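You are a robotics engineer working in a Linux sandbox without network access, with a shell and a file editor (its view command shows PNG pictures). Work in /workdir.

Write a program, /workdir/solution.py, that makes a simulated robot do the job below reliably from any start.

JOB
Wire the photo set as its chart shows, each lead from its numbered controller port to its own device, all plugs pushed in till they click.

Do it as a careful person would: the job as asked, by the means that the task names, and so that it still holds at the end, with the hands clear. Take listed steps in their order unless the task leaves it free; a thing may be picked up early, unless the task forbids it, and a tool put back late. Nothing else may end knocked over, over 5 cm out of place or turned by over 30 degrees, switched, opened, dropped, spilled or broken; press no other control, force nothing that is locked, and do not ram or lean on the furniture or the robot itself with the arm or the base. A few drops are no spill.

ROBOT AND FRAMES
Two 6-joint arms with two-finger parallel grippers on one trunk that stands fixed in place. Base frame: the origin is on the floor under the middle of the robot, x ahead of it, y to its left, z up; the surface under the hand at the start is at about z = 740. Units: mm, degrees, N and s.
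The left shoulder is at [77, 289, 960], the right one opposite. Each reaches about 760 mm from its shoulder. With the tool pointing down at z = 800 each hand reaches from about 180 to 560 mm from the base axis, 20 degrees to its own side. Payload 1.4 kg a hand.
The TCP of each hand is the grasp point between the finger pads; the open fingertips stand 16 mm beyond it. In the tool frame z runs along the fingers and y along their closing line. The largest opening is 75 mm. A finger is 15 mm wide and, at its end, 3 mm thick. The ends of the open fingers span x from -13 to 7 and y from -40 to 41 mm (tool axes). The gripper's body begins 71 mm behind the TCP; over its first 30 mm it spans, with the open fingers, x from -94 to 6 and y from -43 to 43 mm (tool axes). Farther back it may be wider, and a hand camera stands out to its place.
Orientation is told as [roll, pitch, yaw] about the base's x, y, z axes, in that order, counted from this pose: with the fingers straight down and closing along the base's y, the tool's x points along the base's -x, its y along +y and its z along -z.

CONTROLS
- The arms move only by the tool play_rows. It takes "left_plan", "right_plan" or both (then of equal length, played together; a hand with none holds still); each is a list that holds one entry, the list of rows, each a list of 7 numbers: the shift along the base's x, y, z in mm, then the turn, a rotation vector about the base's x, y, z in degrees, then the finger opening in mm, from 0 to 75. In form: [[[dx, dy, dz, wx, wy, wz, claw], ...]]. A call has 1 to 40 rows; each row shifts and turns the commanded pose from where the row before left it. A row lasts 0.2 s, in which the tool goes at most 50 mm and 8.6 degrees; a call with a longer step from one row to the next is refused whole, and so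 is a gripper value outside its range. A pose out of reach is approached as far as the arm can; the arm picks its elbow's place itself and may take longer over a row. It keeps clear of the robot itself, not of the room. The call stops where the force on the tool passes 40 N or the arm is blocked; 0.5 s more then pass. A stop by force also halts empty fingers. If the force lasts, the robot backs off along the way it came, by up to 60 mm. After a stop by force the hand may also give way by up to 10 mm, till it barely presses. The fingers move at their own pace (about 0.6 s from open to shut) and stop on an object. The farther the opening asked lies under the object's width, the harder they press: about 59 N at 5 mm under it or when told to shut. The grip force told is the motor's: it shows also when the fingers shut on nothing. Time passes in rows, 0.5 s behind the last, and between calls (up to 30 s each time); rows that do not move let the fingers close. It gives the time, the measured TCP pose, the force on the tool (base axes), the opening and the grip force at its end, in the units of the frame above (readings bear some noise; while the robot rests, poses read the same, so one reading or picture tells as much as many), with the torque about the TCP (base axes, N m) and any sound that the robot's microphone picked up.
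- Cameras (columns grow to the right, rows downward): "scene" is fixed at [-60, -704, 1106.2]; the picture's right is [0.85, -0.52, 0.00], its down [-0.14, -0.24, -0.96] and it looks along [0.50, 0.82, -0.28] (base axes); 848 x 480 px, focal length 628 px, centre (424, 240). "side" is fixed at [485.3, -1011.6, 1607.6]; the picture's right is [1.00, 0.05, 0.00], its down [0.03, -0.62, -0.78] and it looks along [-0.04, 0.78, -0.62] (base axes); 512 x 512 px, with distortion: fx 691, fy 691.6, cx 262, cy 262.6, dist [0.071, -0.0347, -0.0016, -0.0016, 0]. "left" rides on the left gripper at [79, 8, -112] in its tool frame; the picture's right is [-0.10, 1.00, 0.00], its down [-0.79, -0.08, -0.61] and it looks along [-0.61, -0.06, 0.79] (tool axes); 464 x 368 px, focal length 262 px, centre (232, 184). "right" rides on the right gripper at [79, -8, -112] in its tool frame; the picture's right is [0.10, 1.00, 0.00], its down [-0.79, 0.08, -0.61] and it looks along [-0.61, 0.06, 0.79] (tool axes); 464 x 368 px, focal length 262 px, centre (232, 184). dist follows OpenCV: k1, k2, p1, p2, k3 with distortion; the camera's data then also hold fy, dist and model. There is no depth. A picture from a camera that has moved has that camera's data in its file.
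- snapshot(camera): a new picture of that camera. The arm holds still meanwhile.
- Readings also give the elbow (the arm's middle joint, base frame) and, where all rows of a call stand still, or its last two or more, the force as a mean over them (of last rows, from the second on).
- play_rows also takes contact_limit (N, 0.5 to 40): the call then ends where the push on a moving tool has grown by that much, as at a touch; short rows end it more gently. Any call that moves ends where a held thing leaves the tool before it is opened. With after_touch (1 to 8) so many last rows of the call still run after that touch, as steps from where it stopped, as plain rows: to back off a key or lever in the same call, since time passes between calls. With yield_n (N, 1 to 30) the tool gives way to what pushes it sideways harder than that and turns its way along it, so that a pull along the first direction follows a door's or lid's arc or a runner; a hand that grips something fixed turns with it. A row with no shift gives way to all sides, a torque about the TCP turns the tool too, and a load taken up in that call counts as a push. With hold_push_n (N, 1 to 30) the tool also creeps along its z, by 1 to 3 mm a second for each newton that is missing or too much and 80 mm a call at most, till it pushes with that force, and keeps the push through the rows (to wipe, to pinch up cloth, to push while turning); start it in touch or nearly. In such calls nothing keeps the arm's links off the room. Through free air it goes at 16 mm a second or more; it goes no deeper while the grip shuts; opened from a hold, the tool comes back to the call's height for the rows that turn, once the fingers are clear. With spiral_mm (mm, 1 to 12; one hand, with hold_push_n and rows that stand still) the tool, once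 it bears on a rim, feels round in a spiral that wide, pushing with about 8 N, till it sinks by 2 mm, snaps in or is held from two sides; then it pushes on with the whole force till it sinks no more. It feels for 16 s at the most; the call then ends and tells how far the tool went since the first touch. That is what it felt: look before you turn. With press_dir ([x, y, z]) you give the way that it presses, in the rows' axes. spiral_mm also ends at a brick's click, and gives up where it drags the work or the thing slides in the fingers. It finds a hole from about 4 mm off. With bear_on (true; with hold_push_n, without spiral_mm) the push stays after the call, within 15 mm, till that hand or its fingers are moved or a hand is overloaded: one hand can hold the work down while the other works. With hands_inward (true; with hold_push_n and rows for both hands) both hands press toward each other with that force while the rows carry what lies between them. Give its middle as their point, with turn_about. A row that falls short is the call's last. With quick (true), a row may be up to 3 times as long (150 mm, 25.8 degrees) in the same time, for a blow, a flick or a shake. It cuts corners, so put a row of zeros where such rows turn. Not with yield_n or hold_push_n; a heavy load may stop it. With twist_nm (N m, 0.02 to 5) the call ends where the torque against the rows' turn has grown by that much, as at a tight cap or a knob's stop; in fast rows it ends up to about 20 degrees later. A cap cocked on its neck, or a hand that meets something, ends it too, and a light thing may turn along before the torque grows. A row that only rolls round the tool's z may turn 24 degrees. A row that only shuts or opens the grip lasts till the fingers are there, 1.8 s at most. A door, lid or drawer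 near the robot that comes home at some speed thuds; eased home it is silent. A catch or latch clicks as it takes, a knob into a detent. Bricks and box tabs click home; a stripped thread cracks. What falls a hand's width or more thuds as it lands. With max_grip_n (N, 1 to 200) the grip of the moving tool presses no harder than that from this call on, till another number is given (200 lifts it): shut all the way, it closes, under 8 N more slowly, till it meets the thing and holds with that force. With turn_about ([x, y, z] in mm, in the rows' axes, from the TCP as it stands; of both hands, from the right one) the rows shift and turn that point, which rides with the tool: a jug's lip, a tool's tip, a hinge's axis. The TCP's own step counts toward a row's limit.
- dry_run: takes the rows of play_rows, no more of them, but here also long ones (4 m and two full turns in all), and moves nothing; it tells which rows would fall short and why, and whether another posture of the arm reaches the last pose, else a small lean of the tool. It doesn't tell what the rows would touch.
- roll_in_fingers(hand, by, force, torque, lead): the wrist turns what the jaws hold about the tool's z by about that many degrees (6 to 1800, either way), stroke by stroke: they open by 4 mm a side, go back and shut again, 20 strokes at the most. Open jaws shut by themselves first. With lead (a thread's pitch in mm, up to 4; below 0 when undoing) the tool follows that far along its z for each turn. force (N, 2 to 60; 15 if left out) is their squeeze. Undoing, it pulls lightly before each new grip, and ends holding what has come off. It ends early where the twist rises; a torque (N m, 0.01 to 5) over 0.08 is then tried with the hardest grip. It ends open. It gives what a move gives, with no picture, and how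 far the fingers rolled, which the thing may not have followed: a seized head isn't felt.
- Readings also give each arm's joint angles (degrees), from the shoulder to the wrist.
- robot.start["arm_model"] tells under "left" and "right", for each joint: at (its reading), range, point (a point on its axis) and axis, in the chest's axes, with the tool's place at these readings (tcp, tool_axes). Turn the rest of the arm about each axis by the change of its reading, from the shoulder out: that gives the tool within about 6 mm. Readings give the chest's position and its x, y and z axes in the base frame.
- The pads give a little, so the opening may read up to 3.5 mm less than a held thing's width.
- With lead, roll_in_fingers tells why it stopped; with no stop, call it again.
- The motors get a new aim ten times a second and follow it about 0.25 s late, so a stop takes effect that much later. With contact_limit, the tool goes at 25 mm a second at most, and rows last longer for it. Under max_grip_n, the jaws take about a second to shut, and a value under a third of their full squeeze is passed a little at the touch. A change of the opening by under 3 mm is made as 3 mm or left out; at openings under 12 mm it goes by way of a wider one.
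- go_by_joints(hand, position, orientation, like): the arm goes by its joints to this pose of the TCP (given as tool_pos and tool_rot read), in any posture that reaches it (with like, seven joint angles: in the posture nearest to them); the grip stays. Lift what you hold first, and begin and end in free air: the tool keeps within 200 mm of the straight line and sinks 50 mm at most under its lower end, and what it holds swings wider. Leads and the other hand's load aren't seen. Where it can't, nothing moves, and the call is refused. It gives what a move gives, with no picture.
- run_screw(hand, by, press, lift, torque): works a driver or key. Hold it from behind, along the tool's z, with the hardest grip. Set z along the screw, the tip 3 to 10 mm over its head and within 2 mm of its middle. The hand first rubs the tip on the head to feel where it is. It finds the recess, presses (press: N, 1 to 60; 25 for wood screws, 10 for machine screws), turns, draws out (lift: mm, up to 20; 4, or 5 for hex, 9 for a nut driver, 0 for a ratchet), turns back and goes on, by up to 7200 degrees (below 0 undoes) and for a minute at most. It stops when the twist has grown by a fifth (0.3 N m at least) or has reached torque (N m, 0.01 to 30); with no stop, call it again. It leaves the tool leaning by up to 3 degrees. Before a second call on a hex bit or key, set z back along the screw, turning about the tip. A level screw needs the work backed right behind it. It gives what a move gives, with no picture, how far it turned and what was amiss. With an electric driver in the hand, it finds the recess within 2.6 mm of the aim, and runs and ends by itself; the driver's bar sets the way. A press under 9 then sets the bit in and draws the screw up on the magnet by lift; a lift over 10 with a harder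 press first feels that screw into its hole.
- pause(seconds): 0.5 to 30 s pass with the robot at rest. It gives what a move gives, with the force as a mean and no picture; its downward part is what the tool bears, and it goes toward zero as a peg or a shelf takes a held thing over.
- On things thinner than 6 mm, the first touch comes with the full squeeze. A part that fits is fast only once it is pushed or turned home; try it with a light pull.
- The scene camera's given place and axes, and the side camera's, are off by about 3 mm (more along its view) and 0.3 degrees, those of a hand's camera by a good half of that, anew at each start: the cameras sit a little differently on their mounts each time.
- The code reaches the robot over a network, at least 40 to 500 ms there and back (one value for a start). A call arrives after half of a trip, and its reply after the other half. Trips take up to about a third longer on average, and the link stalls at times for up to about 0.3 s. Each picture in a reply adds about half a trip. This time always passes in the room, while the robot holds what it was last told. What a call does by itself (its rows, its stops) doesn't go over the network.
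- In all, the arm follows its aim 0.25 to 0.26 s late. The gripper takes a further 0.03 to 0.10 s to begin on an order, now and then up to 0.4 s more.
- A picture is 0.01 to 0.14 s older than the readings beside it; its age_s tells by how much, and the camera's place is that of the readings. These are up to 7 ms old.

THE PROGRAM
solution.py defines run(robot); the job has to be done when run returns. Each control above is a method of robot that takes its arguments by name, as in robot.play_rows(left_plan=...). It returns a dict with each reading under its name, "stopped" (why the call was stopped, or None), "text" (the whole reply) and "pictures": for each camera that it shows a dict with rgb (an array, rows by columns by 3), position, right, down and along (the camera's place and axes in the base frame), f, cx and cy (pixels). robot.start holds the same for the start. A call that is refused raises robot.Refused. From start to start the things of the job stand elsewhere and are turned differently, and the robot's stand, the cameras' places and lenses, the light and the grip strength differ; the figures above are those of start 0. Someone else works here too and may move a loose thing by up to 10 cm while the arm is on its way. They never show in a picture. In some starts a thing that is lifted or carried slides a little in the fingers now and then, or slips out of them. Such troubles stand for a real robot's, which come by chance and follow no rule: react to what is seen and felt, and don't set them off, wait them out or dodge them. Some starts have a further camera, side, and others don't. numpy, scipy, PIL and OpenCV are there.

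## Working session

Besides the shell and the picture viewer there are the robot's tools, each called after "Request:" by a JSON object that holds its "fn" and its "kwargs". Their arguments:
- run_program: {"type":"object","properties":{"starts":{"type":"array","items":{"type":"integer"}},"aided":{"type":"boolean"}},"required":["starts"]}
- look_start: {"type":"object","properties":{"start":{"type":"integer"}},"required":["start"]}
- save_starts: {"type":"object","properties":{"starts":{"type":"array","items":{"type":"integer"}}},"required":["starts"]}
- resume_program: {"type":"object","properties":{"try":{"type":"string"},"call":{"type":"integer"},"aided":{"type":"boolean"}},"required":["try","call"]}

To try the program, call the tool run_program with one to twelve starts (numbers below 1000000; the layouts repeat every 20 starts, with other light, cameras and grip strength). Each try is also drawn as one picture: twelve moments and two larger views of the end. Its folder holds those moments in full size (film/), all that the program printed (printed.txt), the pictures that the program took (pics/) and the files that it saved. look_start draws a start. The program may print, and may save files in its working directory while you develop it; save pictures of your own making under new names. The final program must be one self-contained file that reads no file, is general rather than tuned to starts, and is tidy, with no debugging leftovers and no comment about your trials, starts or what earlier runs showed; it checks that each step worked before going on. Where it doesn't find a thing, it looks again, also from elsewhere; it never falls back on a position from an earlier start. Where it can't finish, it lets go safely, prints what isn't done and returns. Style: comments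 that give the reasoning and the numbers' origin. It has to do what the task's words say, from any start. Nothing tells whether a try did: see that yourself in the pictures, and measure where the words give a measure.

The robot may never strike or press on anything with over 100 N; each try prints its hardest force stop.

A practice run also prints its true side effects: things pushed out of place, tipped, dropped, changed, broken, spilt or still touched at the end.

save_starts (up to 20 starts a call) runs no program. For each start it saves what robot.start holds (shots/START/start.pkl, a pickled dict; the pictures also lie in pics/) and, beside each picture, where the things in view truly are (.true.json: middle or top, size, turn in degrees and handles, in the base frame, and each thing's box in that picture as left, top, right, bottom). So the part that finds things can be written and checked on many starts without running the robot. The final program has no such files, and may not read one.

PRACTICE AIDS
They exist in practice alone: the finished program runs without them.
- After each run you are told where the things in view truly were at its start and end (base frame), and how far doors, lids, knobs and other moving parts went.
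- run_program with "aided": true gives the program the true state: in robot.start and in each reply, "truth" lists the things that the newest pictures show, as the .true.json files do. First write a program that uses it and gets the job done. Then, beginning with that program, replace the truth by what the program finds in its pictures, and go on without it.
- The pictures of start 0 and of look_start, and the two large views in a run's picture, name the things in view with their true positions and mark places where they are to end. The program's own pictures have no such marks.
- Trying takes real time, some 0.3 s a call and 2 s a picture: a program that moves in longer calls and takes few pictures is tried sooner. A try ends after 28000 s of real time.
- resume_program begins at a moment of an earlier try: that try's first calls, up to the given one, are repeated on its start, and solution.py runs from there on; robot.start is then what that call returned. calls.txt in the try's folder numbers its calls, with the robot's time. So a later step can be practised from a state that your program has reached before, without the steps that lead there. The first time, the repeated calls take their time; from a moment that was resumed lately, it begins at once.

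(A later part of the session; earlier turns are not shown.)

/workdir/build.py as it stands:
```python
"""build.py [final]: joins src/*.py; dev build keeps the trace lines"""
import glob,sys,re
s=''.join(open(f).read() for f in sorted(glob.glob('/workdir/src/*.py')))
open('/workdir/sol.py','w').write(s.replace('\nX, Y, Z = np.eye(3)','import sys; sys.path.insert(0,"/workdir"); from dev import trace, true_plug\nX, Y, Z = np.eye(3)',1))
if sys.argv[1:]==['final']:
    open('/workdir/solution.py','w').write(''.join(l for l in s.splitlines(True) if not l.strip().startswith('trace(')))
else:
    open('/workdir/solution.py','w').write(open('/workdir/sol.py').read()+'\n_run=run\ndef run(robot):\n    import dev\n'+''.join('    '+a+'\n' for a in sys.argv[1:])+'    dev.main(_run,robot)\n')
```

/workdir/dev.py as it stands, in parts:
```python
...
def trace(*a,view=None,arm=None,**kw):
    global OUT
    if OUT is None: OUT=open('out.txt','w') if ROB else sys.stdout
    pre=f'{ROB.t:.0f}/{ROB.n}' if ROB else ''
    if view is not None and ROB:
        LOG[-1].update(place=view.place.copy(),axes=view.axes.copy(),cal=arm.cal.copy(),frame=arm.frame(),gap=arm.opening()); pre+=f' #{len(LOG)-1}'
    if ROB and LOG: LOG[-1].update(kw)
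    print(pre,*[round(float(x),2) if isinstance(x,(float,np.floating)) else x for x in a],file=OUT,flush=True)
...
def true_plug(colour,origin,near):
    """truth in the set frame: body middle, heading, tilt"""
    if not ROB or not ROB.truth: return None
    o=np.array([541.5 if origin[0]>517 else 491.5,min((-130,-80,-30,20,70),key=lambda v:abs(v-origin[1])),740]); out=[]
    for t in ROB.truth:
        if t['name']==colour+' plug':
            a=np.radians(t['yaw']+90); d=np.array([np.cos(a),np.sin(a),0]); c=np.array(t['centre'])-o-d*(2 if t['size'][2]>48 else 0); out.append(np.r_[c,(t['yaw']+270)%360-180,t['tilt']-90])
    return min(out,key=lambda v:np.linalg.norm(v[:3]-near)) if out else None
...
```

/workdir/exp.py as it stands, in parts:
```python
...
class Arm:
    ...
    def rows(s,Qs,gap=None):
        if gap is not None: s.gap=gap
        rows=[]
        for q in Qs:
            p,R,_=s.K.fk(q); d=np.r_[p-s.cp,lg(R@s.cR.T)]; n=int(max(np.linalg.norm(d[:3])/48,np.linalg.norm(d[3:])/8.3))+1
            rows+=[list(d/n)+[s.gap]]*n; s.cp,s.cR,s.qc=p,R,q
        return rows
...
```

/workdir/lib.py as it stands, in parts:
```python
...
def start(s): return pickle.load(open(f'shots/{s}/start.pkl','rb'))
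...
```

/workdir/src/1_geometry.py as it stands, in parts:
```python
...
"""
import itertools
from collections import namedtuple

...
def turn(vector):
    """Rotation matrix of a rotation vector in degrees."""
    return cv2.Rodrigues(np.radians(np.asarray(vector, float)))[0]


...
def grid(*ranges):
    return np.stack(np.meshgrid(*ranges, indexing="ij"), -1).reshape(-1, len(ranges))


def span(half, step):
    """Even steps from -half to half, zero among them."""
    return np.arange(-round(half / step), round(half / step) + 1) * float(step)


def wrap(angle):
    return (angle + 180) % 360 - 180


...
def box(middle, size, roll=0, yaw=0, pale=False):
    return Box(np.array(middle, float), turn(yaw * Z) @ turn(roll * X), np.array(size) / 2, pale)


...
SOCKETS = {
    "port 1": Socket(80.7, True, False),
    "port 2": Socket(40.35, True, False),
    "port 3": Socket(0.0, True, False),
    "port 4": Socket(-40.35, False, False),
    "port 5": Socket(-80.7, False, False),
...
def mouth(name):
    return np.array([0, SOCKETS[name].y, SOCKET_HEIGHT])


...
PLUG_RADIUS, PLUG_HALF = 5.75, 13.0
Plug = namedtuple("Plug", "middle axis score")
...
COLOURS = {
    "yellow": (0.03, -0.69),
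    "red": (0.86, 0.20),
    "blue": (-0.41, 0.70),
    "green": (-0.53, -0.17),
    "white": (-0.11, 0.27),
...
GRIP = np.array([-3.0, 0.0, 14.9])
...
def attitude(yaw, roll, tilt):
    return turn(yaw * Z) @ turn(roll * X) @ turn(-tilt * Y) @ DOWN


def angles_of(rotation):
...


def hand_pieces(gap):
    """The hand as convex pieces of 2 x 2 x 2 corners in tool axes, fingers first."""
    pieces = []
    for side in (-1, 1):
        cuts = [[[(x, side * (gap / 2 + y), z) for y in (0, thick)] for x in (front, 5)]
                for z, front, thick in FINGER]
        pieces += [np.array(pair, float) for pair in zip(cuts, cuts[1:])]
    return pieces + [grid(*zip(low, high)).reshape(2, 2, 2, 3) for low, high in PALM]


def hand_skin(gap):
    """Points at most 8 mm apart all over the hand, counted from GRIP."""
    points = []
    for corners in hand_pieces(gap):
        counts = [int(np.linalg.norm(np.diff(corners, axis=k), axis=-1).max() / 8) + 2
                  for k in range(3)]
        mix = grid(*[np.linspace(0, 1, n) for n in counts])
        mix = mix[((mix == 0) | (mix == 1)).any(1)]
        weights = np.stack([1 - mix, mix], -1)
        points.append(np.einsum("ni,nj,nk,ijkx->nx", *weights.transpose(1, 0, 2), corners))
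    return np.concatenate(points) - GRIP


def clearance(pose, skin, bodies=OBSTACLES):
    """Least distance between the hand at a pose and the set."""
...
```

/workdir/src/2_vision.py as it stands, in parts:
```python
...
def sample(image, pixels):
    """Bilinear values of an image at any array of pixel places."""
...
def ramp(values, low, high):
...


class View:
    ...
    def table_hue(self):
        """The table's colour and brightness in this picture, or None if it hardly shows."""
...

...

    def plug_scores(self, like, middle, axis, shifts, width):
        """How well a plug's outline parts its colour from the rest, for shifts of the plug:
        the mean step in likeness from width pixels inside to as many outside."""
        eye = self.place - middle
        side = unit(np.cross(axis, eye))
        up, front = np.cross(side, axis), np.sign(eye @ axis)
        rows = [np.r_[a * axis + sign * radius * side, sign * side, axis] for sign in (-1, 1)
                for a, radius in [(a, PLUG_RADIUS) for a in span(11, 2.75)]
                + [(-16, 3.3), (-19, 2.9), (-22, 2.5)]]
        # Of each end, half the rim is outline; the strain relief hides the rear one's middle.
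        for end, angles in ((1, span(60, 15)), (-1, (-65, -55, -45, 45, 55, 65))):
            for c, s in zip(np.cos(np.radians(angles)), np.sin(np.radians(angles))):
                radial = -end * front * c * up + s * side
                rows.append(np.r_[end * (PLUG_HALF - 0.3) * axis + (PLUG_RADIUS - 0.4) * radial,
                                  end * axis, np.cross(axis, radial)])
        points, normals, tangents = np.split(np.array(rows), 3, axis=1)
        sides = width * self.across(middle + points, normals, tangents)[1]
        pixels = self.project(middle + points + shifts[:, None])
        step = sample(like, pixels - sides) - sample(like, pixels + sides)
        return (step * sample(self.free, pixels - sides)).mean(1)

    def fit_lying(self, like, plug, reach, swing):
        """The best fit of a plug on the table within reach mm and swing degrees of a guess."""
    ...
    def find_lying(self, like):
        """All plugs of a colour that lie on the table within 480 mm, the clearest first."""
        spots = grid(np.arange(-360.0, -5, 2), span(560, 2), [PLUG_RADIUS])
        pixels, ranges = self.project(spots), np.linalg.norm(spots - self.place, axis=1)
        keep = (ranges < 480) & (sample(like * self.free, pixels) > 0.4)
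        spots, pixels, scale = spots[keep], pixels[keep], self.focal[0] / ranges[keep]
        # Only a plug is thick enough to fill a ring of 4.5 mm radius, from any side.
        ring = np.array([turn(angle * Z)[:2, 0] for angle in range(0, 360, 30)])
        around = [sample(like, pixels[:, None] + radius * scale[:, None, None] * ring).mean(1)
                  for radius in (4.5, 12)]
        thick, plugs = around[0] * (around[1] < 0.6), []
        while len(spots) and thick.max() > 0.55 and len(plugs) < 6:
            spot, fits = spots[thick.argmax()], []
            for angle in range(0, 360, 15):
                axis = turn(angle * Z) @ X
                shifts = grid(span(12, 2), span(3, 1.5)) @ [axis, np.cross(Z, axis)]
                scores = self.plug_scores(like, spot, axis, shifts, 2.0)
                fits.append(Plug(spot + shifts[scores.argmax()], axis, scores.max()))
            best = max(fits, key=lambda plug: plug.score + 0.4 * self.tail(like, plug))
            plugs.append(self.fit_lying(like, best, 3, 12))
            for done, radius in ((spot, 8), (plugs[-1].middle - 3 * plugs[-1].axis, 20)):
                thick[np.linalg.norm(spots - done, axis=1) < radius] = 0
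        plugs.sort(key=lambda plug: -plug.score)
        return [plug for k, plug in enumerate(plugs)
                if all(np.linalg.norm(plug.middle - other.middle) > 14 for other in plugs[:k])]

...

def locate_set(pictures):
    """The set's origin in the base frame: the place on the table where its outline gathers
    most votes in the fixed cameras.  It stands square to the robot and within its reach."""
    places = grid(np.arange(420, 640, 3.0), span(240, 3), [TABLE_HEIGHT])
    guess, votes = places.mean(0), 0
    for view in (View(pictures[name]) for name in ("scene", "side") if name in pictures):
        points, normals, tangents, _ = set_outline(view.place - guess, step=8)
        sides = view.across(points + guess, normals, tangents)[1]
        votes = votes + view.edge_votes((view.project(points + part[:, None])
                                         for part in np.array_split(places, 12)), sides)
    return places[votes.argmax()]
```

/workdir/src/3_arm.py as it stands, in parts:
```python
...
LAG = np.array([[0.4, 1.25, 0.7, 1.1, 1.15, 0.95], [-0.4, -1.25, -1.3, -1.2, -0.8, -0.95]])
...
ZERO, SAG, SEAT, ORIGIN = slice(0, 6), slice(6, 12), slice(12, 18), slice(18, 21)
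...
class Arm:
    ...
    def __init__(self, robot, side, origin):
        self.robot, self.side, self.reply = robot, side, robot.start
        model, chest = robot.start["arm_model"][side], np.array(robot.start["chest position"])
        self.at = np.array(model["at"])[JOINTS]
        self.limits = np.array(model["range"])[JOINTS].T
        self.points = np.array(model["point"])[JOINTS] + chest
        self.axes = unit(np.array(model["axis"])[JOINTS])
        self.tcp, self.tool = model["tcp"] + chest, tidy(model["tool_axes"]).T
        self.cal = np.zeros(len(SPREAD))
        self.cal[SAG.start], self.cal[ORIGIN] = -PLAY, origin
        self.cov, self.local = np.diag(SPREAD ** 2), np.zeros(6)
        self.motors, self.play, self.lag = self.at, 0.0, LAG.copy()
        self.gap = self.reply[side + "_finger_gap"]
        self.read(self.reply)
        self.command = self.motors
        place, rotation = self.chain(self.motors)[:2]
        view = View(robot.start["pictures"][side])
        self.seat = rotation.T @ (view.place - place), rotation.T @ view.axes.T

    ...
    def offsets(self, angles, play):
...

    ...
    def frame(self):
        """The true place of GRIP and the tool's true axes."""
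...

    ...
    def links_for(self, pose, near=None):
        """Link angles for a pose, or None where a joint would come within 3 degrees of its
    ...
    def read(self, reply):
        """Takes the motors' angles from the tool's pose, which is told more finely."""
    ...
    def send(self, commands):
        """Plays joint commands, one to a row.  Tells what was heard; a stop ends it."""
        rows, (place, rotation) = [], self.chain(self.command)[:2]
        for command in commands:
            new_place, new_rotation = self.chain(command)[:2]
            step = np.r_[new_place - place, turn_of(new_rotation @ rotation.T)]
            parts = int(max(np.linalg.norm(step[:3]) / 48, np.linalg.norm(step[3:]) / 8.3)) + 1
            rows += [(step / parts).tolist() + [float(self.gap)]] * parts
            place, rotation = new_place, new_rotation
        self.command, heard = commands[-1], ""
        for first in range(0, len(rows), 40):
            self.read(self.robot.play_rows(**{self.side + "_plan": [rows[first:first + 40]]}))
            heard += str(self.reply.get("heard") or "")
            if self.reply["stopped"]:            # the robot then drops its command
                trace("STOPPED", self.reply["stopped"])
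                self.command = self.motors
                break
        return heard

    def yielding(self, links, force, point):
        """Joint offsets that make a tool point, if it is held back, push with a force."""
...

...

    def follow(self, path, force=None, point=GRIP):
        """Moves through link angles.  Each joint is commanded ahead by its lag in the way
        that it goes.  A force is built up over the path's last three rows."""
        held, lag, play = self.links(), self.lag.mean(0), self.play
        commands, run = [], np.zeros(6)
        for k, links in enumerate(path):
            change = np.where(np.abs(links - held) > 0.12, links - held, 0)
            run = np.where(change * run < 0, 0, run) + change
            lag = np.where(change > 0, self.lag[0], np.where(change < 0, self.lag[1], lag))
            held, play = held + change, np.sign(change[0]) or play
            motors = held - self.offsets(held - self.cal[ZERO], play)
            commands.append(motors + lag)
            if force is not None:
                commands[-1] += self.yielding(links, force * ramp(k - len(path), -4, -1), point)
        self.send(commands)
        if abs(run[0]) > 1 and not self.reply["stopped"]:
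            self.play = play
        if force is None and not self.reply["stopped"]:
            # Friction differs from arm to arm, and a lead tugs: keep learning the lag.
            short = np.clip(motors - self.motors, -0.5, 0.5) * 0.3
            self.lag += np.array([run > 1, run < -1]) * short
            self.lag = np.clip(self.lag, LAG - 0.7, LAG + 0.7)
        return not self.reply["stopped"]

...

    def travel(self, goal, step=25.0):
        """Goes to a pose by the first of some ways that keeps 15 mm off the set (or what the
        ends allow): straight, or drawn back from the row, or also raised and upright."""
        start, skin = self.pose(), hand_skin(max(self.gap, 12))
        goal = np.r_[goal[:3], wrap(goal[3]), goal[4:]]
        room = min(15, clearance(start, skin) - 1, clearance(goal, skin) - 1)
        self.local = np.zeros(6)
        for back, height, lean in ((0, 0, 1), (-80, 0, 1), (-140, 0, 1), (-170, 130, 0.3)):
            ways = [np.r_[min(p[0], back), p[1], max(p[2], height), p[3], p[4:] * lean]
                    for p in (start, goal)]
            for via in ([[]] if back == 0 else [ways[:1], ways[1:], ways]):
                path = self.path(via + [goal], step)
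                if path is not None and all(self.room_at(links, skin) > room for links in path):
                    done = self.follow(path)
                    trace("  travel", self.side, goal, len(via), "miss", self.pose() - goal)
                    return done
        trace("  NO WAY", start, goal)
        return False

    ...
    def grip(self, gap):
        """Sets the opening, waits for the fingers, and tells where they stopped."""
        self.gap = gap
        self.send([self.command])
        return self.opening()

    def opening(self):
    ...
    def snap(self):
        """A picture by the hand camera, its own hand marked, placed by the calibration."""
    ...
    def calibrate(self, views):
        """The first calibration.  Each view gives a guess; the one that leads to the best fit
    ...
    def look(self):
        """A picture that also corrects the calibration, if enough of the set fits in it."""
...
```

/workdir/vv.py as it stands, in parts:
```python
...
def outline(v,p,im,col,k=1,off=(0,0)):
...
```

```bash
cd /workdir && python - <<'E'
s=open('src/2_vision.py').read()
s=s.replace('''"""All plugs of a colour that lie on the table within 480 mm, the clearest first."""''','''"""All plugs of a colour that lie on the table, the clearest first.  Beyond 480 mm, or
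        from less than 25 degrees above the table, they are too small to be trusted."""''')
s=s.replace("keep = (ranges < 480) & (sample","keep = (ranges < min(480, self.place[2] / 0.42)) & (sample")
a=s.index('def locate_set')
new='''    def fit_held(self, like, frame, guess):
        """The plug between the fingers, near a guess.  The pads keep it in their plane, so
        it can only slide and tilt.  The fingers' shadow greys its front half: there any
        contrast along its outline counts."""
        place, rotation = frame
        best = guess
        for reach, swing in ((6, 18), (1.5, 4)):
            centre, best = best, None
            shifts = grid(span(1.5 * reach, reach / 4), span(1.2, 0.6), span(reach, reach / 6))
            shifts = shifts @ [held_axis(centre.tilt), Y, np.cross(held_axis(centre.tilt), Y)]
            for tilt in centre.tilt + span(swing, swing / 4):
                middle, axis = place + rotation @ centre.middle, rotation @ held_axis(tilt)
                inner, outer = self.plug_outline(middle, axis, shifts @ rotation.T, 1.5)
                contrast = np.linalg.norm(sample(self.hue, inner) - sample(self.hue, outer), axis=-1)
                scores = (sample(like, inner) * (1 - sample(like, outer))
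                          + ramp(contrast, 0.05, 0.6)).mean(1) / 2
                moved = np.linalg.norm(centre.middle + shifts - guess.middle, axis=1)
                scores -= 0.004 * moved + 0.002 * abs(tilt - guess.tilt)
                if best is None or scores.max() > best.score:
                    best = Held(centre.middle + shifts[scores.argmax()], tilt, scores.max())
        return best


'''
s=s[:a].rstrip('\n')+'\n\n'+new+s[a:]
s=s.replace('''    def plug_scores(self, like, middle, axis, shifts, width):
        """How well a plug's outline parts its colour from the rest, for shifts of the plug:
        the mean step in likeness from width pixels inside to as many outside."""
''','''    def plug_outline(self, middle, axis, shifts, width):
        """For each shift of a plug, places width pixels inside and outside its outline."""
''')
s=s.replace('''        step = sample(like, pixels - sides) - sample(like, pixels + sides)
        return (step * sample(self.free, pixels - sides)).mean(1)
''','''        return pixels - sides, pixels + sides

    def plug_scores(self, like, middle, axis, shifts, width):
        """From 0 to 1 for each shift: how well a plug's outline parts its colour from the rest."""
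        inner, outer = self.plug_outline(middle, axis, shifts, width)
        return ((sample(like, inner) - sample(like, outer)) * sample(self.free, inner)).mean(1)
''')
open('src/2_vision.py','w').write(s)

s=open('src/1_geometry.py').read()
s=s.replace('import itertools\n','import functools\nimport itertools\n')
s=s.replace('def hand_skin(gap):','@functools.cache\ndef hand_skin(gap):')
s=s.replace('''def hand_pieces(gap):''','''# A held plug: its middle, counted from GRIP in tool axes, and the hand's tilt that levels it.
Held = namedtuple("Held", "middle tilt score")


def held_axis(tilt):
    return attitude(0, 0, tilt).T @ X


def hand_pieces(gap):''')
open('src/1_geometry.py','w').write(s)

s=open('src/3_arm.py').read()
s=s.replace('''        self.gap = self.reply[side + "_finger_gap"]
''','''        self.gap, self.heard = self.reply[side + "_finger_gap"], ""
        self.force, self.tug = np.zeros(3), np.zeros(6)
''')
s=s.replace('''"""Plays joint commands, one to a row.  Tells what was heard; a stop ends it."""''','''"""Plays joint commands, one to a row, and notes what was heard.  A stop ends it."""''')
s=s.replace('''        self.command, heard = commands[-1], ""
''','''        self.command = commands[-1]
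''').replace("            heard += str","            self.heard += str").replace('''                self.command = self.motors
                break
        return heard
''','''                self.command, self.force = self.motors, np.zeros(3)
                break
''')
a=s.index('    def follow'); b=s.index('    def travel')
s=s[:a]+'''    def follow(self, path, force=np.zeros(3), point=GRIP):
        """Moves through link angles.  Each joint is commanded ahead by its lag in the way
        that it goes.  The force at the tool point changes over in the first three rows."""
        held, lag, play = self.links(), self.lag.mean(0), self.play
        commands, run, before = [], np.zeros(6), self.force
        for k, links in enumerate(path):
            change = np.where(np.abs(links - held) > 0.12, links - held, 0)
            run = np.where(change * run < 0, 0, run) + change
            lag = np.where(change > 0, self.lag[0], np.where(change < 0, self.lag[1], lag))
            held, play = held + change, np.sign(change[0]) or play
            motors = held - self.offsets(held - self.cal[ZERO], play)
            self.force = before + (force - before) * min(1, (k + 1) / min(3, len(path)))
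            commands.append(motors + lag + self.tug + self.yielding(links, self.force, point))
        self.send(commands)
        if self.reply["stopped"]:
            return False
        if abs(run[0]) > 1:
            self.play = play
        # In free air, what a joint falls short by is its own friction, or a held lead's tug.
        short = (motors - self.motors) * (not force.any())
        if self.gap == 0:
            self.tug = np.clip(self.tug + 0.6 * short * (np.abs(run) > 0.3), -2.5, 2.5)
        else:
            self.lag += 0.3 * np.array([run > 1, run < -1]) * np.clip(short, -0.5, 0.5)
            self.lag = np.clip(self.lag, LAG - 0.7, LAG + 0.7)
        return True

    def move(self, *poses, step=20.0, force=np.zeros(3), point=GRIP):
        """Moves in straight lines, step mm to a row.  Tells whether it could."""
        path = self.path(poses, step)
        done = path is not None and self.follow(path, force, point)
        trace("  move", self.side, poses[-1], "miss", self.pose() - poses[-1], "" if done else "FAILED")
        return done

'''+s[b:]
s=s.replace('''        start, skin = self.pose(), hand_skin(max(self.gap, 12))
''','''        start, skin = self.pose(), hand_skin(max(self.gap, 12))
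        if self.gap == 0:                        # a held plug sticks out by 27 mm
            skin = np.r_[skin, [27 * held_axis(start[5])]]
''')
s=s.replace('''        self.gap = gap
        self.send([self.command])
''','''        self.gap, self.tug = gap, np.zeros(6)
        self.send([self.command])
''')
open('src/3_arm.py','w').write(s)
E
cat > src/4_hand.py <<'E'
# -------------------------------------------------------------------- handling the plugs

# Opening to take or leave a plug: 6 mm to spare on each side, yet slim enough for a plug
# that lies 26 mm from a box.
OPEN = 24
# What the fingers read on a plug alone (10.9); a pinched cable or a miss reads otherwise.
ON_PLUG = (9.5, 12.3)
# A plug that scores this well in a picture is taken as seen; clear ones score 0.6 to 0.9.
SEEN = 0.45


def raised(pose, height):
    return pose + np.r_[height * Z, 0, 0, 0]


def heading(plug):
    return np.degrees(np.arctan2(plug.axis[1], plug.axis[0]))


class Hand(Arm):
    """An arm with the skills of the job."""

    def __init__(self, robot, side, origin):
        super().__init__(robot, side, origin)
        self.outward = 1 if side == "left" else -1
        self.table, self.last_seen = None, {}
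        # From 300 mm up, the camera takes in 500 mm of the row and the table before it.
        self.overviews = [np.array([-225, self.outward * y, 195, 0, 0, 3.0]) for y in (330, 160, -10)]

    def park(self):
        """High and to its own side, out of the other arm's way."""
        place = np.array([270, 430 * self.outward, 990]) - self.cal[ORIGIN]
        return self.travel(np.r_[place, 0, 0, 0], step=35)

    def survey(self):
        """Calibrates on the overviews and on nearer views with the wrist in working postures."""
        out = self.outward
        near = [(-120, 30 * out, 85, 0, -15 * out, 35), (-140, 170 * out, 95, -30 * out, 10 * out, 38),
                (-140, 300 * out, 100, 10 * out, 0, 33)]
        self.gap = OPEN
        for shift in (0, -25):
            views = [self.snap() for pose in self.overviews + near
                     if self.travel(np.add(pose, [shift, shift, 0, 0, 0, 0]), step=35)]
            if views and self.calibrate(views):
                for view, colour in itertools.product(views[:3], COLOURS):
                    plugs = self.lying(view, colour)
                    if plugs and plugs[0].score > self.last_seen.get(colour, Plug(0, 0, 0)).score:
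                        self.last_seen[colour] = plugs[0]
                trace("SURVEY", self.side, self.cal[ZERO], self.cal[ORIGIN], {c: p.middle[:2].round().tolist() for c, p in self.last_seen.items()})
                return True
        return False

    # ---- finding

    def likeness(self, view, colour):
        table = view.table_hue()
        self.table = self.table if table is None else table
        return view.likeness(colour, self.table)

    def lying(self, view, colour):
        return [plug for plug in view.find_lying(self.likeness(view, colour)) if plug.score > SEEN]

    def find(self, colour, count):
        """The plugs of a colour on the table: looks where they were last seen, then all over."""
        poses = self.overviews + [pose + [-20, 80 * self.outward, -20, 25, 0, -12] for pose in self.overviews]
        if colour in self.last_seen:
            x, y, _ = self.last_seen[colour].middle
            poses = [np.array([np.clip(x - 40, -240, -130), y, 150, 0, 0, 0])] + poses
        found = []
        for pose in poses:
            if self.travel(pose, step=35):
                for plug in self.lying(self.look(), colour):
                    trace("  found", colour, plug.middle, heading(plug), plug.score, true_plug(colour, self.cal[ORIGIN], plug.middle))
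                    found = [p for p in found if np.linalg.norm(p.middle - plug.middle) > 12] + [plug]
                if len(found) >= count:
                    break
        return sorted(found, key=lambda plug: -plug.score)[:count]

    # ---- picking up

    def plan_grasp(self, plug, tilt):
        """The pose that takes a plug with the fingertips on the table.  Near a box, or at the
        wrist's limit, the hand leans aside or turns; the closing fingers then turn the plug."""
        choices = sorted(grid(span(24, 8), span(15, 5)), key=lambda c: abs(c[0]) + 2 * abs(c[1]))
        for room, (yaw, roll) in itertools.product((7, 3), choices):
            pose = np.r_[plug.middle, wrap(heading(plug) + yaw), roll, tilt]
            if (clearance(pose, hand_skin(OPEN)) > room and self.links_for(pose) is not None
                    and self.links_for(raised(pose, 35)) is not None):
                return pose
        return None

    def pick(self, colour, plug, tilt):
        """Takes a plug off the table.  Tells how it sits in the fingers, or None."""
        for _ in range(3):
            grasp = self.plan_grasp(plug, tilt)
            if grasp is None or not self.travel(raised(grasp, 35)):
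                return None
            view, before = self.look(), plug
            plug = view.fit_lying(self.likeness(view, colour), plug, 9, 15)
            trace("  close", colour, plug.middle, heading(plug), plug.score, true_plug(colour, self.cal[ORIGIN], plug.middle))
            if plug.score < SEEN:                # it has been moved
                return None
            if np.linalg.norm(plug.middle - before.middle) < 7:
                break
        grasp = self.plan_grasp(plug, tilt)
        if grasp is None or not self.move(raised(grasp, 5), step=8):
            return None
        # The table sets the height, and the arm's softness needs 4 N to be sure of it.
        self.move(raised(grasp, -1), step=2, force=-4 * Z)
        gap = self.grip(0)
        trace("GRIP", colour, gap, self.pose())
        if not ON_PLUG[0] < gap < ON_PLUG[1]:
            self.let_go()
            return None
        tilt = self.pose()[5]
        self.move(raised(self.pose(), 45), step=12)
        return self.see_held(colour, Held(np.zeros(3), tilt, 0))

    def see_held(self, colour, guess):
        view = self.look()
        if not ON_PLUG[0] < self.opening() < ON_PLUG[1]:
            return None
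        held = view.fit_held(self.likeness(view, colour), self.frame(), guess)
        trace("  held", colour, held.middle, held.tilt, held.score, true_held(colour, self), held=(colour, held, true_held(colour, self)))
        return held

    def let_go(self):
        """Takes the push off, opens, and draws the fingers back along themselves."""
        self.follow([self.links()] * 3)
        self.grip(OPEN)
        pose = self.pose()
        return self.move(pose - np.r_[35 * attitude(*pose[3:]) @ Z, 0, 0, 0], step=10)

    # ---- plugging in

    def stance(self, name, tilts):
        """The roll and tilt that best keep the hand's body off the lights and the camera with
        the plug home, and the room that they leave; 18 mm is all that the rocking needs."""
        skin, options = hand_skin(12), []
        for roll, tilt in grid(span(40, 5), tilts):
            pose = np.r_[mouth(name) - PLUG_HALF * X, 0, roll, tilt]
            room = clearance(pose, skin[skin[:, 2] < -45])
            options.append((min(room, 18) - 0.05 * abs(roll) - 0.2 * tilt, room, pose))
        for _, room, pose in sorted(options, key=lambda option: -option[0]):
            if all(self.links_for(pose + [0, 0, 0, *rock]) is not None
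                   for rock in ((5, 0, 0), (-5, 0, 0), (0, 0, 5), (0, 0, -5))):
                return pose[4], pose[5], room
        return 0, tilts[0], 0

    def tip_at(self, tip, name):
        """Where a tool point is, counted from a socket's mouth."""
        place, rotation = self.frame()
        return place + rotation @ tip - mouth(name)

    def insert(self, colour, name, held):
        """Takes the held plug into a socket.  Tells whether it clicked."""
        def pose_for(place, rock=np.zeros(3)):
            rotation = turn(rock) @ attitude(0, roll, held.tilt)
            return np.r_[mouth(name) + place - rotation @ tip, angles_of(rotation)]

        length = PLUG_HALF + (9 if SOCKETS[name].wide else 13.5)
        self.heard = ""
        for attempt in range(3):
            roll, _, room = self.stance(name, [held.tilt])
            tip = held.middle + length * held_axis(held.tilt)
            if not self.travel(pose_for([-35, -4, 20])):
                return False
            held = self.see_held(colour, held)
            if held is None:
                return False
            tip = held.middle + length * held_axis(held.tilt)
            self.move(pose_for([-18, -4, 9]), step=8)
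            self.move(pose_for([-5, -4, 8]), step=5)
            self.move(pose_for([1, -4, 8]), step=2, force=3 * X, point=GRIP + tip)
            face = self.tip_at(tip, name)
            trace("TOUCH", name, roll, face)
            caught = False
            for k, y in enumerate(np.arange(-4, 6, 1.3)):
                z = -12 if k % 2 == 0 else 12
                self.move(pose_for([face[0] + 1, y, z]), step=4, force=3 * X, point=GRIP + tip)
                at = self.tip_at(tip, name)
                trace("SWEEP", y, z, at)
                if at[0] > face[0] + 2:
                    caught = True
                    break
            if caught:
                break
            self.move(self.pose() - [15, 0, 0, 0, 0, 0], step=6)
        else:
            return False
        trace("CAUGHT", self.see_held(colour, held) and "")
        phases = np.arange(1, 21) * np.pi / 5
        rocks = 4 * ramp(10 - np.abs(np.arange(-9, 11)), 0, 3)[:, None] * np.c_[0 * phases, np.cos(phases), np.sin(phases)]
        for force in (6, 12, 17, 21, 24, 27, 27, 27):
            path = [self.links_for(pose_for(at + 3 * X, rock), self.links()) for rock in rocks]
            if any(links is None for links in path) or not self.follow(path, force * X, GRIP + tip):
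                break
            trace("PUSH", force, self.tip_at(tip, name), self.pose()[3:] - [0, roll, held.tilt], self.heard, self.reply[self.side + "_contact_force"])
            if "snap" in self.heard:
                return True
        return False

    def connect(self, colour, name, count):
        """Puts one of a lead's count loose plugs into a socket."""
        tilt = self.stance(name, [35, 39, 42])[1]
        for _ in range(3):
            plugs = self.find(colour, count)
            if not plugs:
                return False
            plug = max(plugs, key=lambda plug: plug.middle[0])
            self.last_seen[colour] = min(plugs, key=lambda plug: plug.middle[0])
            held = self.pick(colour, plug, tilt)
            if held is None:
                self.gap = OPEN
                continue
            done = self.insert(colour, name, held)
            self.let_go()
            trace("RESULT", colour, name, done)
            if done:
                return True
        return False


E
cat > src/6_run.py <<'E'
WIRING = [("white", "port 5", "timer"), ("green", "port 4", "camera"), ("blue", "port 3", "main light"),
          ("yellow", "port 1", "turntable"), ("red", "port 2", "back light")]


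def run(robot):
    origin = locate_set(robot.start["pictures"])
    hands = {side: Hand(robot, side, origin) for side in ("right", "left")}
    hands["left"].park()
    for side, hand in hands.items():
        if hand.survey():
            for colour, port, device in WIRING:
                if (SOCKETS[device].y > 0) == (side == "left"):
                    hand.connect(colour, device, 2)
                    hand.connect(colour, port, 1)
        hand.park()
E
cat >> dev.py <<'E'
def true_held(colour,arm):
    """true middle in tool axes from GRIP, true yaw-hand yaw, true pitch"""
    p,R=arm.frame(); t=true_plug(colour,arm.cal[18:21],p)
    return None if t is None else np.r_[R.T@(t[:3]-p),t[3]-arm.pose()[3],t[4],arm.pose()[5]]
E
sed -i 's/import trace, true_plug/import trace, true_plug, true_held/' build.py
python - <<'E'
s=open('/workdir/dev.py').read()
s=s.replace("if ROB and LOG: LOG[-1].update(kw)","if ROB and LOG: LOG[-1].update({k:[tuple(x) if isinstance(x,tuple) else x for x in v] for k,v in kw.items()})")
open('/workdir/dev.py','w').write(s)
E
python build.py && python -c "import solution"
```

```text
(no output)
```

Request:
{"fn": "run_program", "kwargs": {"starts": [6], "aided": true}}

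```text
start 6: the program ran to its end; ended at 520 s after 285 calls; force stops 0; side effects: none; picture: runs/011_start6/film.png
truly, at the start (base frame, mm): yellow lead middle [423.0, 210.0, 743.0]; yellow plug middle [423.0, 114.0, 746.0], turned -167.0 degrees; yellow plug middle [464.0, 124.0, 746.0], turned -167.0 degrees; red lead middle [326.0, 140.0, 742.0]; red plug middle [318.0, -5.0, 746.0], turned -175.0 degrees; red plug middle [360.0, -1.0, 746.0], turned -175.0 degrees; blue lead middle [402.0, -349.0, 742.0]; blue plug middle [331.0, -222.0, 746.0], turned 21.0 degrees; blue plug middle [370.0, -207.0, 746.0], turned 21.0 degrees; green lead middle [421.0, -142.0, 742.0]; green plug middle [428.0, -15.0, 746.0], turned -11.0 degrees; green plug middle [469.0, -23.0, 746.0], turned -11.0 degrees; white lead middle [503.0, -282.0, 742.0]; white plug middle [442.0, -209.0, 746.0], turned 34.0 degrees; white plug middle [477.0, -185.0, 746.0], turned 34.0 degrees
truly, at the end (base frame, mm): yellow lead middle [438.0, 110.0, 757.0]; yellow plug middle [526.0, 50.0, 771.0], turned -90.0 degrees; yellow plug middle [527.0, 170.0, 770.0], turned -89.0 degrees; red lead middle [407.0, 161.0, 754.0]; red plug middle [526.0, 10.0, 771.0], turned -90.0 degrees; red plug middle [527.0, 315.0, 770.0], turned -89.0 degrees; blue lead middle [391.0, -364.0, 742.0]; blue plug middle [328.0, -229.0, 746.0], turned 12.0 degrees; blue plug middle [345.0, -233.0, 746.0], turned 25.0 degrees; green lead middle [427.0, -135.0, 742.0]; green plug middle [437.0, -5.0, 746.0], turned -10.0 degrees; green plug middle [481.0, -20.0, 746.0], turned -13.0 degrees; white lead middle [508.0, -282.0, 743.0]; white plug middle [442.0, -209.0, 746.0], turned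 34.0 degrees; white plug middle [513.0, -176.0, 746.0], turned 17.0 degrees; chalk pack middle [435.0, -605.0, 749.0], turned 7.0 degrees
```

```bash
cd /workdir && cut -c1-170 runs/011_start6/out.txt | head -90; tail -1 runs/011_start6/out.txt
```

```text
0/0   NO WAY [-288.4  127.3  271.3   -0.8   -0.8   -0.4] [-273.  457.  250.    0.    0.    0.]
3/1   travel right [-225. -330.  195.    0.    0.    3.] 0 miss [-1.5 -1.9 -1.8 -0.3 -0.3 -0.1]
5/3   travel right [-225. -160.  195.    0.    0.    3.] 0 miss [-1.   0.3 -1.4  1.5 -0.2 -0.2]
7/5   travel right [-225.   10.  195.    0.    0.    3.] 0 miss [ -1.3 -14.8  -1.3   0.4  -0.2   0.2]
9/7   travel right [-120  -30   85    0   15   35] 0 miss [-10.8 -26.3  -8.5  -0.7  -2.5  -3.2]
11/9   travel right [-140 -170   95   30  -10   38] 0 miss [  0.7 -17.    1.3  -1.4   0.5   0.3]
13/11   travel right [-140 -300  100  -10    0   33] 0 miss [  1.3 -20.1  -1.4   0.1  -0.8  -0.2]
13/12   cal [0.99, 0.94, 0.92, 0.85, 0.88, 0.82]
13/12   cal [0.99, 0.94, 0.92, 0.85, 0.89, 0.81]
13/12   cal [0.99, 0.94, 0.93, 0.85, 0.88, 0.82]
13/12   cal [0.99, 0.94, 0.93, 0.85, 0.89, 0.82]
13/12   cal [0.99, 0.94, 0.92, 0.85, 0.88, 0.82]
13/12   cal [0.99, 0.94, 0.93, 0.85, 0.89, 0.81]
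13/12 SURVEY right [ 0.1  0.4 -0.3  0.3  0.1  1. ] [542.5 -27.9 738.7] {'blue': [-211.0, -193.0], 'white': [-63.0, -158.0], 'yellow': [-120.0, 148.0], 'red': [-182.0, 29.
21/13   travel right [-130.  -157.5  150.     0.     0.     0. ] 0 miss [  9.  -15.7  -3.9   0.1   0.3   1.8]
21/14 #6   look [226.7 230. ] rings 0 shift [ 2.   0.3  0.6  0.1 -0.1  0.5]
21/14   found white [ -63.6 -158.7    5.8] 125.33 0.91 [ -63.4 -156.7    6.   124.     0. ]
21/14   found white [ -98.4 -182.4    5.8] 124.83 0.89 [ -98.4 -180.7    6.   124.     0. ]
26/15   travel right [ -63.6 -158.7   40.8  101.3    0.    35. ] 0 miss [  1.  -18.   -1.5  -0.9   0.3  -0.9]
26/16 #7   look [105.8 166. ] rings 0 shift [ 1.8  0.1 -0.7 -0.1 -0.1 -0.4]
26/16   close white [ -63.1 -157.2    5.8] 124.67 0.88 [ -63.4 -156.7    6.   124.     0. ]
27/17   move right [ -63.1 -157.2   10.8  100.7    0.    35. ] miss [  2.2 -18.5   0.2  -0.4   0.   -0.4] 
30/18   move right [ -63.1 -157.2    4.8  100.7    0.    35. ] miss [  8.8 -22.   -0.4  -1.   -1.6  -0.8] 
31/19 GRIP white 0.0 [ -54.  -179.     4.1   99.6   -1.6   34.2]
35/22   move right [ -48.3 -206.4   35.   100.1   -2.6   33.8] miss [ -1.4 -15.1  -4.6   0.4   0.6  -0.1] 
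39/23   travel right [-138.4 -182.4  150.     0.     0.     0. ] 0 miss [  1.  -16.4  -2.    0.9  -0.    0.2]
39/24 #8   look [199.5 208. ] rings 0 shift [ 0.8  0.7  0.4  0.4 -0.1  0.2]
39/24   found white [ -98.2 -182.2    5.8] 124.5 0.88 [ -98.4 -180.7    6.   124.     0. ]
42/25   travel right [-225. -330.  195.    0.    0.    3.] 0 miss [  0.3 -15.4   2.5  -1.   -0.3   0.3]
42/26 #9   look [146. 149.] rings 0 shift [-0.4 -0.  -0.1 -0.4  0.2 -0.1]
42/26   found white [ -55.7 -156.1    5.8] 123.17 0.83 [ -56.4 -155.6    6.   125.     0. ]
42/26   found white [ -97.6 -181.4    5.8] 122.67 0.81 [ -98.4 -180.7    6.   124.     0. ]
46/27   travel right [ -55.7 -156.1   40.8   99.2    0.    35. ] 0 miss [ -1.5 -16.7  -1.5  -0.3   0.5  -0.3]
46/28 #10   look [ 97.3 154. ] rings 0 shift [ 0.5 -1.3 -0.3 -0.2  0.  -0.2]
46/28   close white [ -55.8 -154.9    5.8] 124.33 0.89 [ -56.4 -155.6    6.   125.     0. ]
48/29   move right [ -55.8 -154.9   10.8  100.3   -5.    35. ] miss [ -3.3 -15.9  -1.7  -0.9   1.2   0.2] 
51/30   move right [ -55.8 -154.9    4.8  100.3   -5.    35. ] miss [ -2.8 -19.8  -0.8  -0.8   1.1  -0.7] 
52/31 GRIP white 0.0 [ -68.7 -176.2    3.    99.    -1.4   34.2]
56/34   move right [ -60.1 -201.5   34.4   99.8   -3.5   34.1] miss [  0.5 -13.6  -1.6   0.2   0.1   0.1] 
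60/35   travel right [-137.6 -181.4  150.     0.     0.     0. ] 0 miss [  2.3 -16.2  -2.1   0.7   0.    0.3]
60/36 #11   look [205.4 210. ] rings 0 shift [ 0.5  0.6  0.4  0.4 -0.1  0.2]
60/36   found white [ -98.2 -182.3    5.8] 124.5 0.88 [ -98.4 -180.7    6.   124.     0. ]
62/37   travel right [-225. -330.  195.    0.    0.    3.] 0 miss [  0.3 -18.8   1.5  -1.   -0.1   0.2]
62/38 #12   look [144. 149.] rings 0 shift [-0.3 -0.  -0.2 -0.4  0.2 -0. ]
62/38   found white [ -51.9 -154.5    5.8] 120.0 0.82 [ -52.4 -153.7    6.   122.     0. ]
62/38   found white [ -97.7 -181.2    5.8] 123.17 0.81 [ -98.4 -180.7    6.   124.     0. ]
67/39   travel right [ -51.9 -154.5   40.8   96.     0.    35. ] 0 miss [  0.3 -14.6  -3.6  -0.7   0.   -0.4]
67/40 #13   look [ 97.6 139. ] rings 0 shift [ 0.4 -1.  -0.1 -0.2 -0.  -0.1]
67/40   close white [ -52.3 -153.2    5.8] 121.67 0.87 [ -52.4 -153.7    6.   122.     0. ]
68/41   move right [ -52.3 -153.2   10.8   97.7   -5.    35. ] miss [ -5.8 -13.7  -2.1  -0.4   1.3   0.4] 
71/42   move right [ -52.3 -153.2    4.8   97.7   -5.    35. ] miss [ -1.2 -16.1   1.5  -0.3   0.4  -0.6] 
72/43 GRIP white 0.0 [ -44.5 -171.2    3.4   97.4   -6.3   33.3]
76/46   move right [ -36.1 -199.8   35.4   97.6   -8.8   33.6] miss [  2.4 -13.5   0.4   0.4  -0.4   0.1] 
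80/47   travel right [-137.7 -181.2  150.     0.     0.     0. ] 0 miss [  2.1 -15.   -2.8   0.7   0.3   0.3]
80/48 #14   look [206.4 212. ] rings 0 shift [ 0.2  0.5  0.3  0.4 -0.1  0.1]
80/48   found white [ -98.3 -182.1    5.8] 124.5 0.88 [ -98.4 -180.7    6.   124.     0. ]
85/49   travel right [ -98.3 -182.1   40.8  108.5    0.    35. ] 0 miss [  3.6 -15.7  -3.   -1.1   0.2  -0.5]
85/50 #15   look [174.4 213. ] rings 0 shift [ 0.2  0.  -0.3 -0.1 -0.  -0. ]
85/50   close white [ -97.8 -180.     5.8] 125.0 0.84 [ -98.4 -180.7    6.   124.     0. ]
87/51   move right [ -97.8 -180.    10.8  109.     0.    35. ] miss [  7.3 -16.3   5.8  -0.4  -1.6  -0.5] 
90/52   move right [ -97.8 -180.     4.8  109.     0.    35. ] miss [ 13.6 -19.3   6.8  -0.   -2.9  -1.8] 
91/53 GRIP white 0.0 [ -82.9 -198.9   11.2  108.9   -3.1   33.1]
94/55   move right [ -75.2 -227.4   42.4  109.2   -4.3   32.7] miss [ -4.1  18.6 -29.4   0.    0.    0. ] FAILED
98/56   travel right [-138.3 -182.1  150.     0.     0.     0. ] 0 miss [ -0.4 -13.5  -2.9   0.4   0.1  -0.1]
98/57 #16   look [200.9 206. ] rings 0 shift [ 0.2  0.5  0.3  0.3 -0.   0.1]
98/57   found white [ -98.3 -182.     5.8] 124.0 0.88 [ -98.4 -180.7    6.   124.     0. ]
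103/58   travel right [ -98.3 -182.    40.8  108.     0.    35. ] 0 miss [  2.4 -14.6  -4.1  -1.2   0.3  -0.2]
103/59 #17   look [173.8 212. ] rings 0 shift [ 0.5  0.  -0.1 -0.1 -0.1 -0. ]
103/59   close white [ -97.6 -180.3    5.8] 124.5 0.86 [ -98.4 -180.7    6.   124.     0. ]
105/60   move right [ -97.6 -180.3   10.8  108.5    0.    35. ] miss [  6.1 -14.3   6.1  -0.5  -1.4  -0.1] 
108/61   move right [ -97.6 -180.3    4.8  108.5    0.    35. ] miss [ 14.4 -17.8   6.1  -0.   -3.2  -1.9] 
109/62 GRIP white 0.0 [ -83.7 -198.3   10.7  108.3   -3.    33.1]
111/64   move right [ -75.6 -227.    42.   108.5   -4.2   32.7] miss [ -3.9  18.6 -29.4   0.    0.    0. ] FAILED
115/65   travel right [-138.3 -182.   150.     0.     0.     0. ] 0 miss [  1.7 -12.   -4.4   1.    0.4   0.3]
115/66 #18   look [206.5 209. ] rings 0 shift [ 0.4 -0.2  0.6  0.2 -0.1  0.1]
115/66   found white [ -98.4 -181.9    5.8] 124.83 0.87 [ -98.4 -180.7    6.   124.     0. ]
121/67   travel right [ -98.4 -181.9   40.8  108.8    0.    35. ] 0 miss [  2.6 -14.4  -4.4  -1.1   0.3  -0. ]
121/68 #19   look [178.5 210. ] rings 0 shift [-0.4  0.3 -0.3 -0.   0.   0. ]
121/68   close white [ -97.5 -180.     5.8] 124.83 0.85 [ -98.4 -180.7    6.   124.     0. ]
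122/69   move right [ -97.5 -180.    10.8  108.8    0.    35. ] miss [  7.8 -14.6   6.   -0.2  -1.5  -0.1] 
125/70   move right [ -97.5 -180.     4.8  108.8    0.    35. ] miss [ 14.8 -18.    6.    0.1  -3.1  -2. ] 
126/71 GRIP white 0.0 [ -82.2 -197.9   10.3  108.6   -3.1   33. ]
129/73   move right [ -74.9 -224.1   41.5  109.2   -4.2   32.5] miss [ -4.1  18.5 -29.4   0.    0.    0. ] FAILED
134/74   travel right [-154.8   12.3  150.     0.     0.     0. ] 0 miss [ -1.1 -11.6  -3.8   1.3   0.6   0.2]
134/75 #20   look [161.7 176. ] rings 0 shift [ 1.9 -1.5 -0.4 -0.1 -0.3  0.3]
134/75   found green [-114.9   13.1    5.8] 78.5 0.95 [-113.9   13.     6.    79.     0. ]
134/75   found green [-73.4   5.1   5.8] 78.17 0.85 [-72.9   5.    6.   79.    0. ]
138/76   travel right [-73.4   5.1  40.8  78.2   0.   42. ] 0 miss [ -2.7 -16.3  -6.2  -1.4   0.9  -0.9]
138/77 #21   look [ 85.8 105. ] rings 3 shift [-0.2 -1.2 -0.5 -0.   0.  -0.2]
138/77   close green [-72.4   3.8   5.8] 79.83 0.79 [-72.9   5.    6.   79.    0. ]
520/285 END real 710 cpu 28
```

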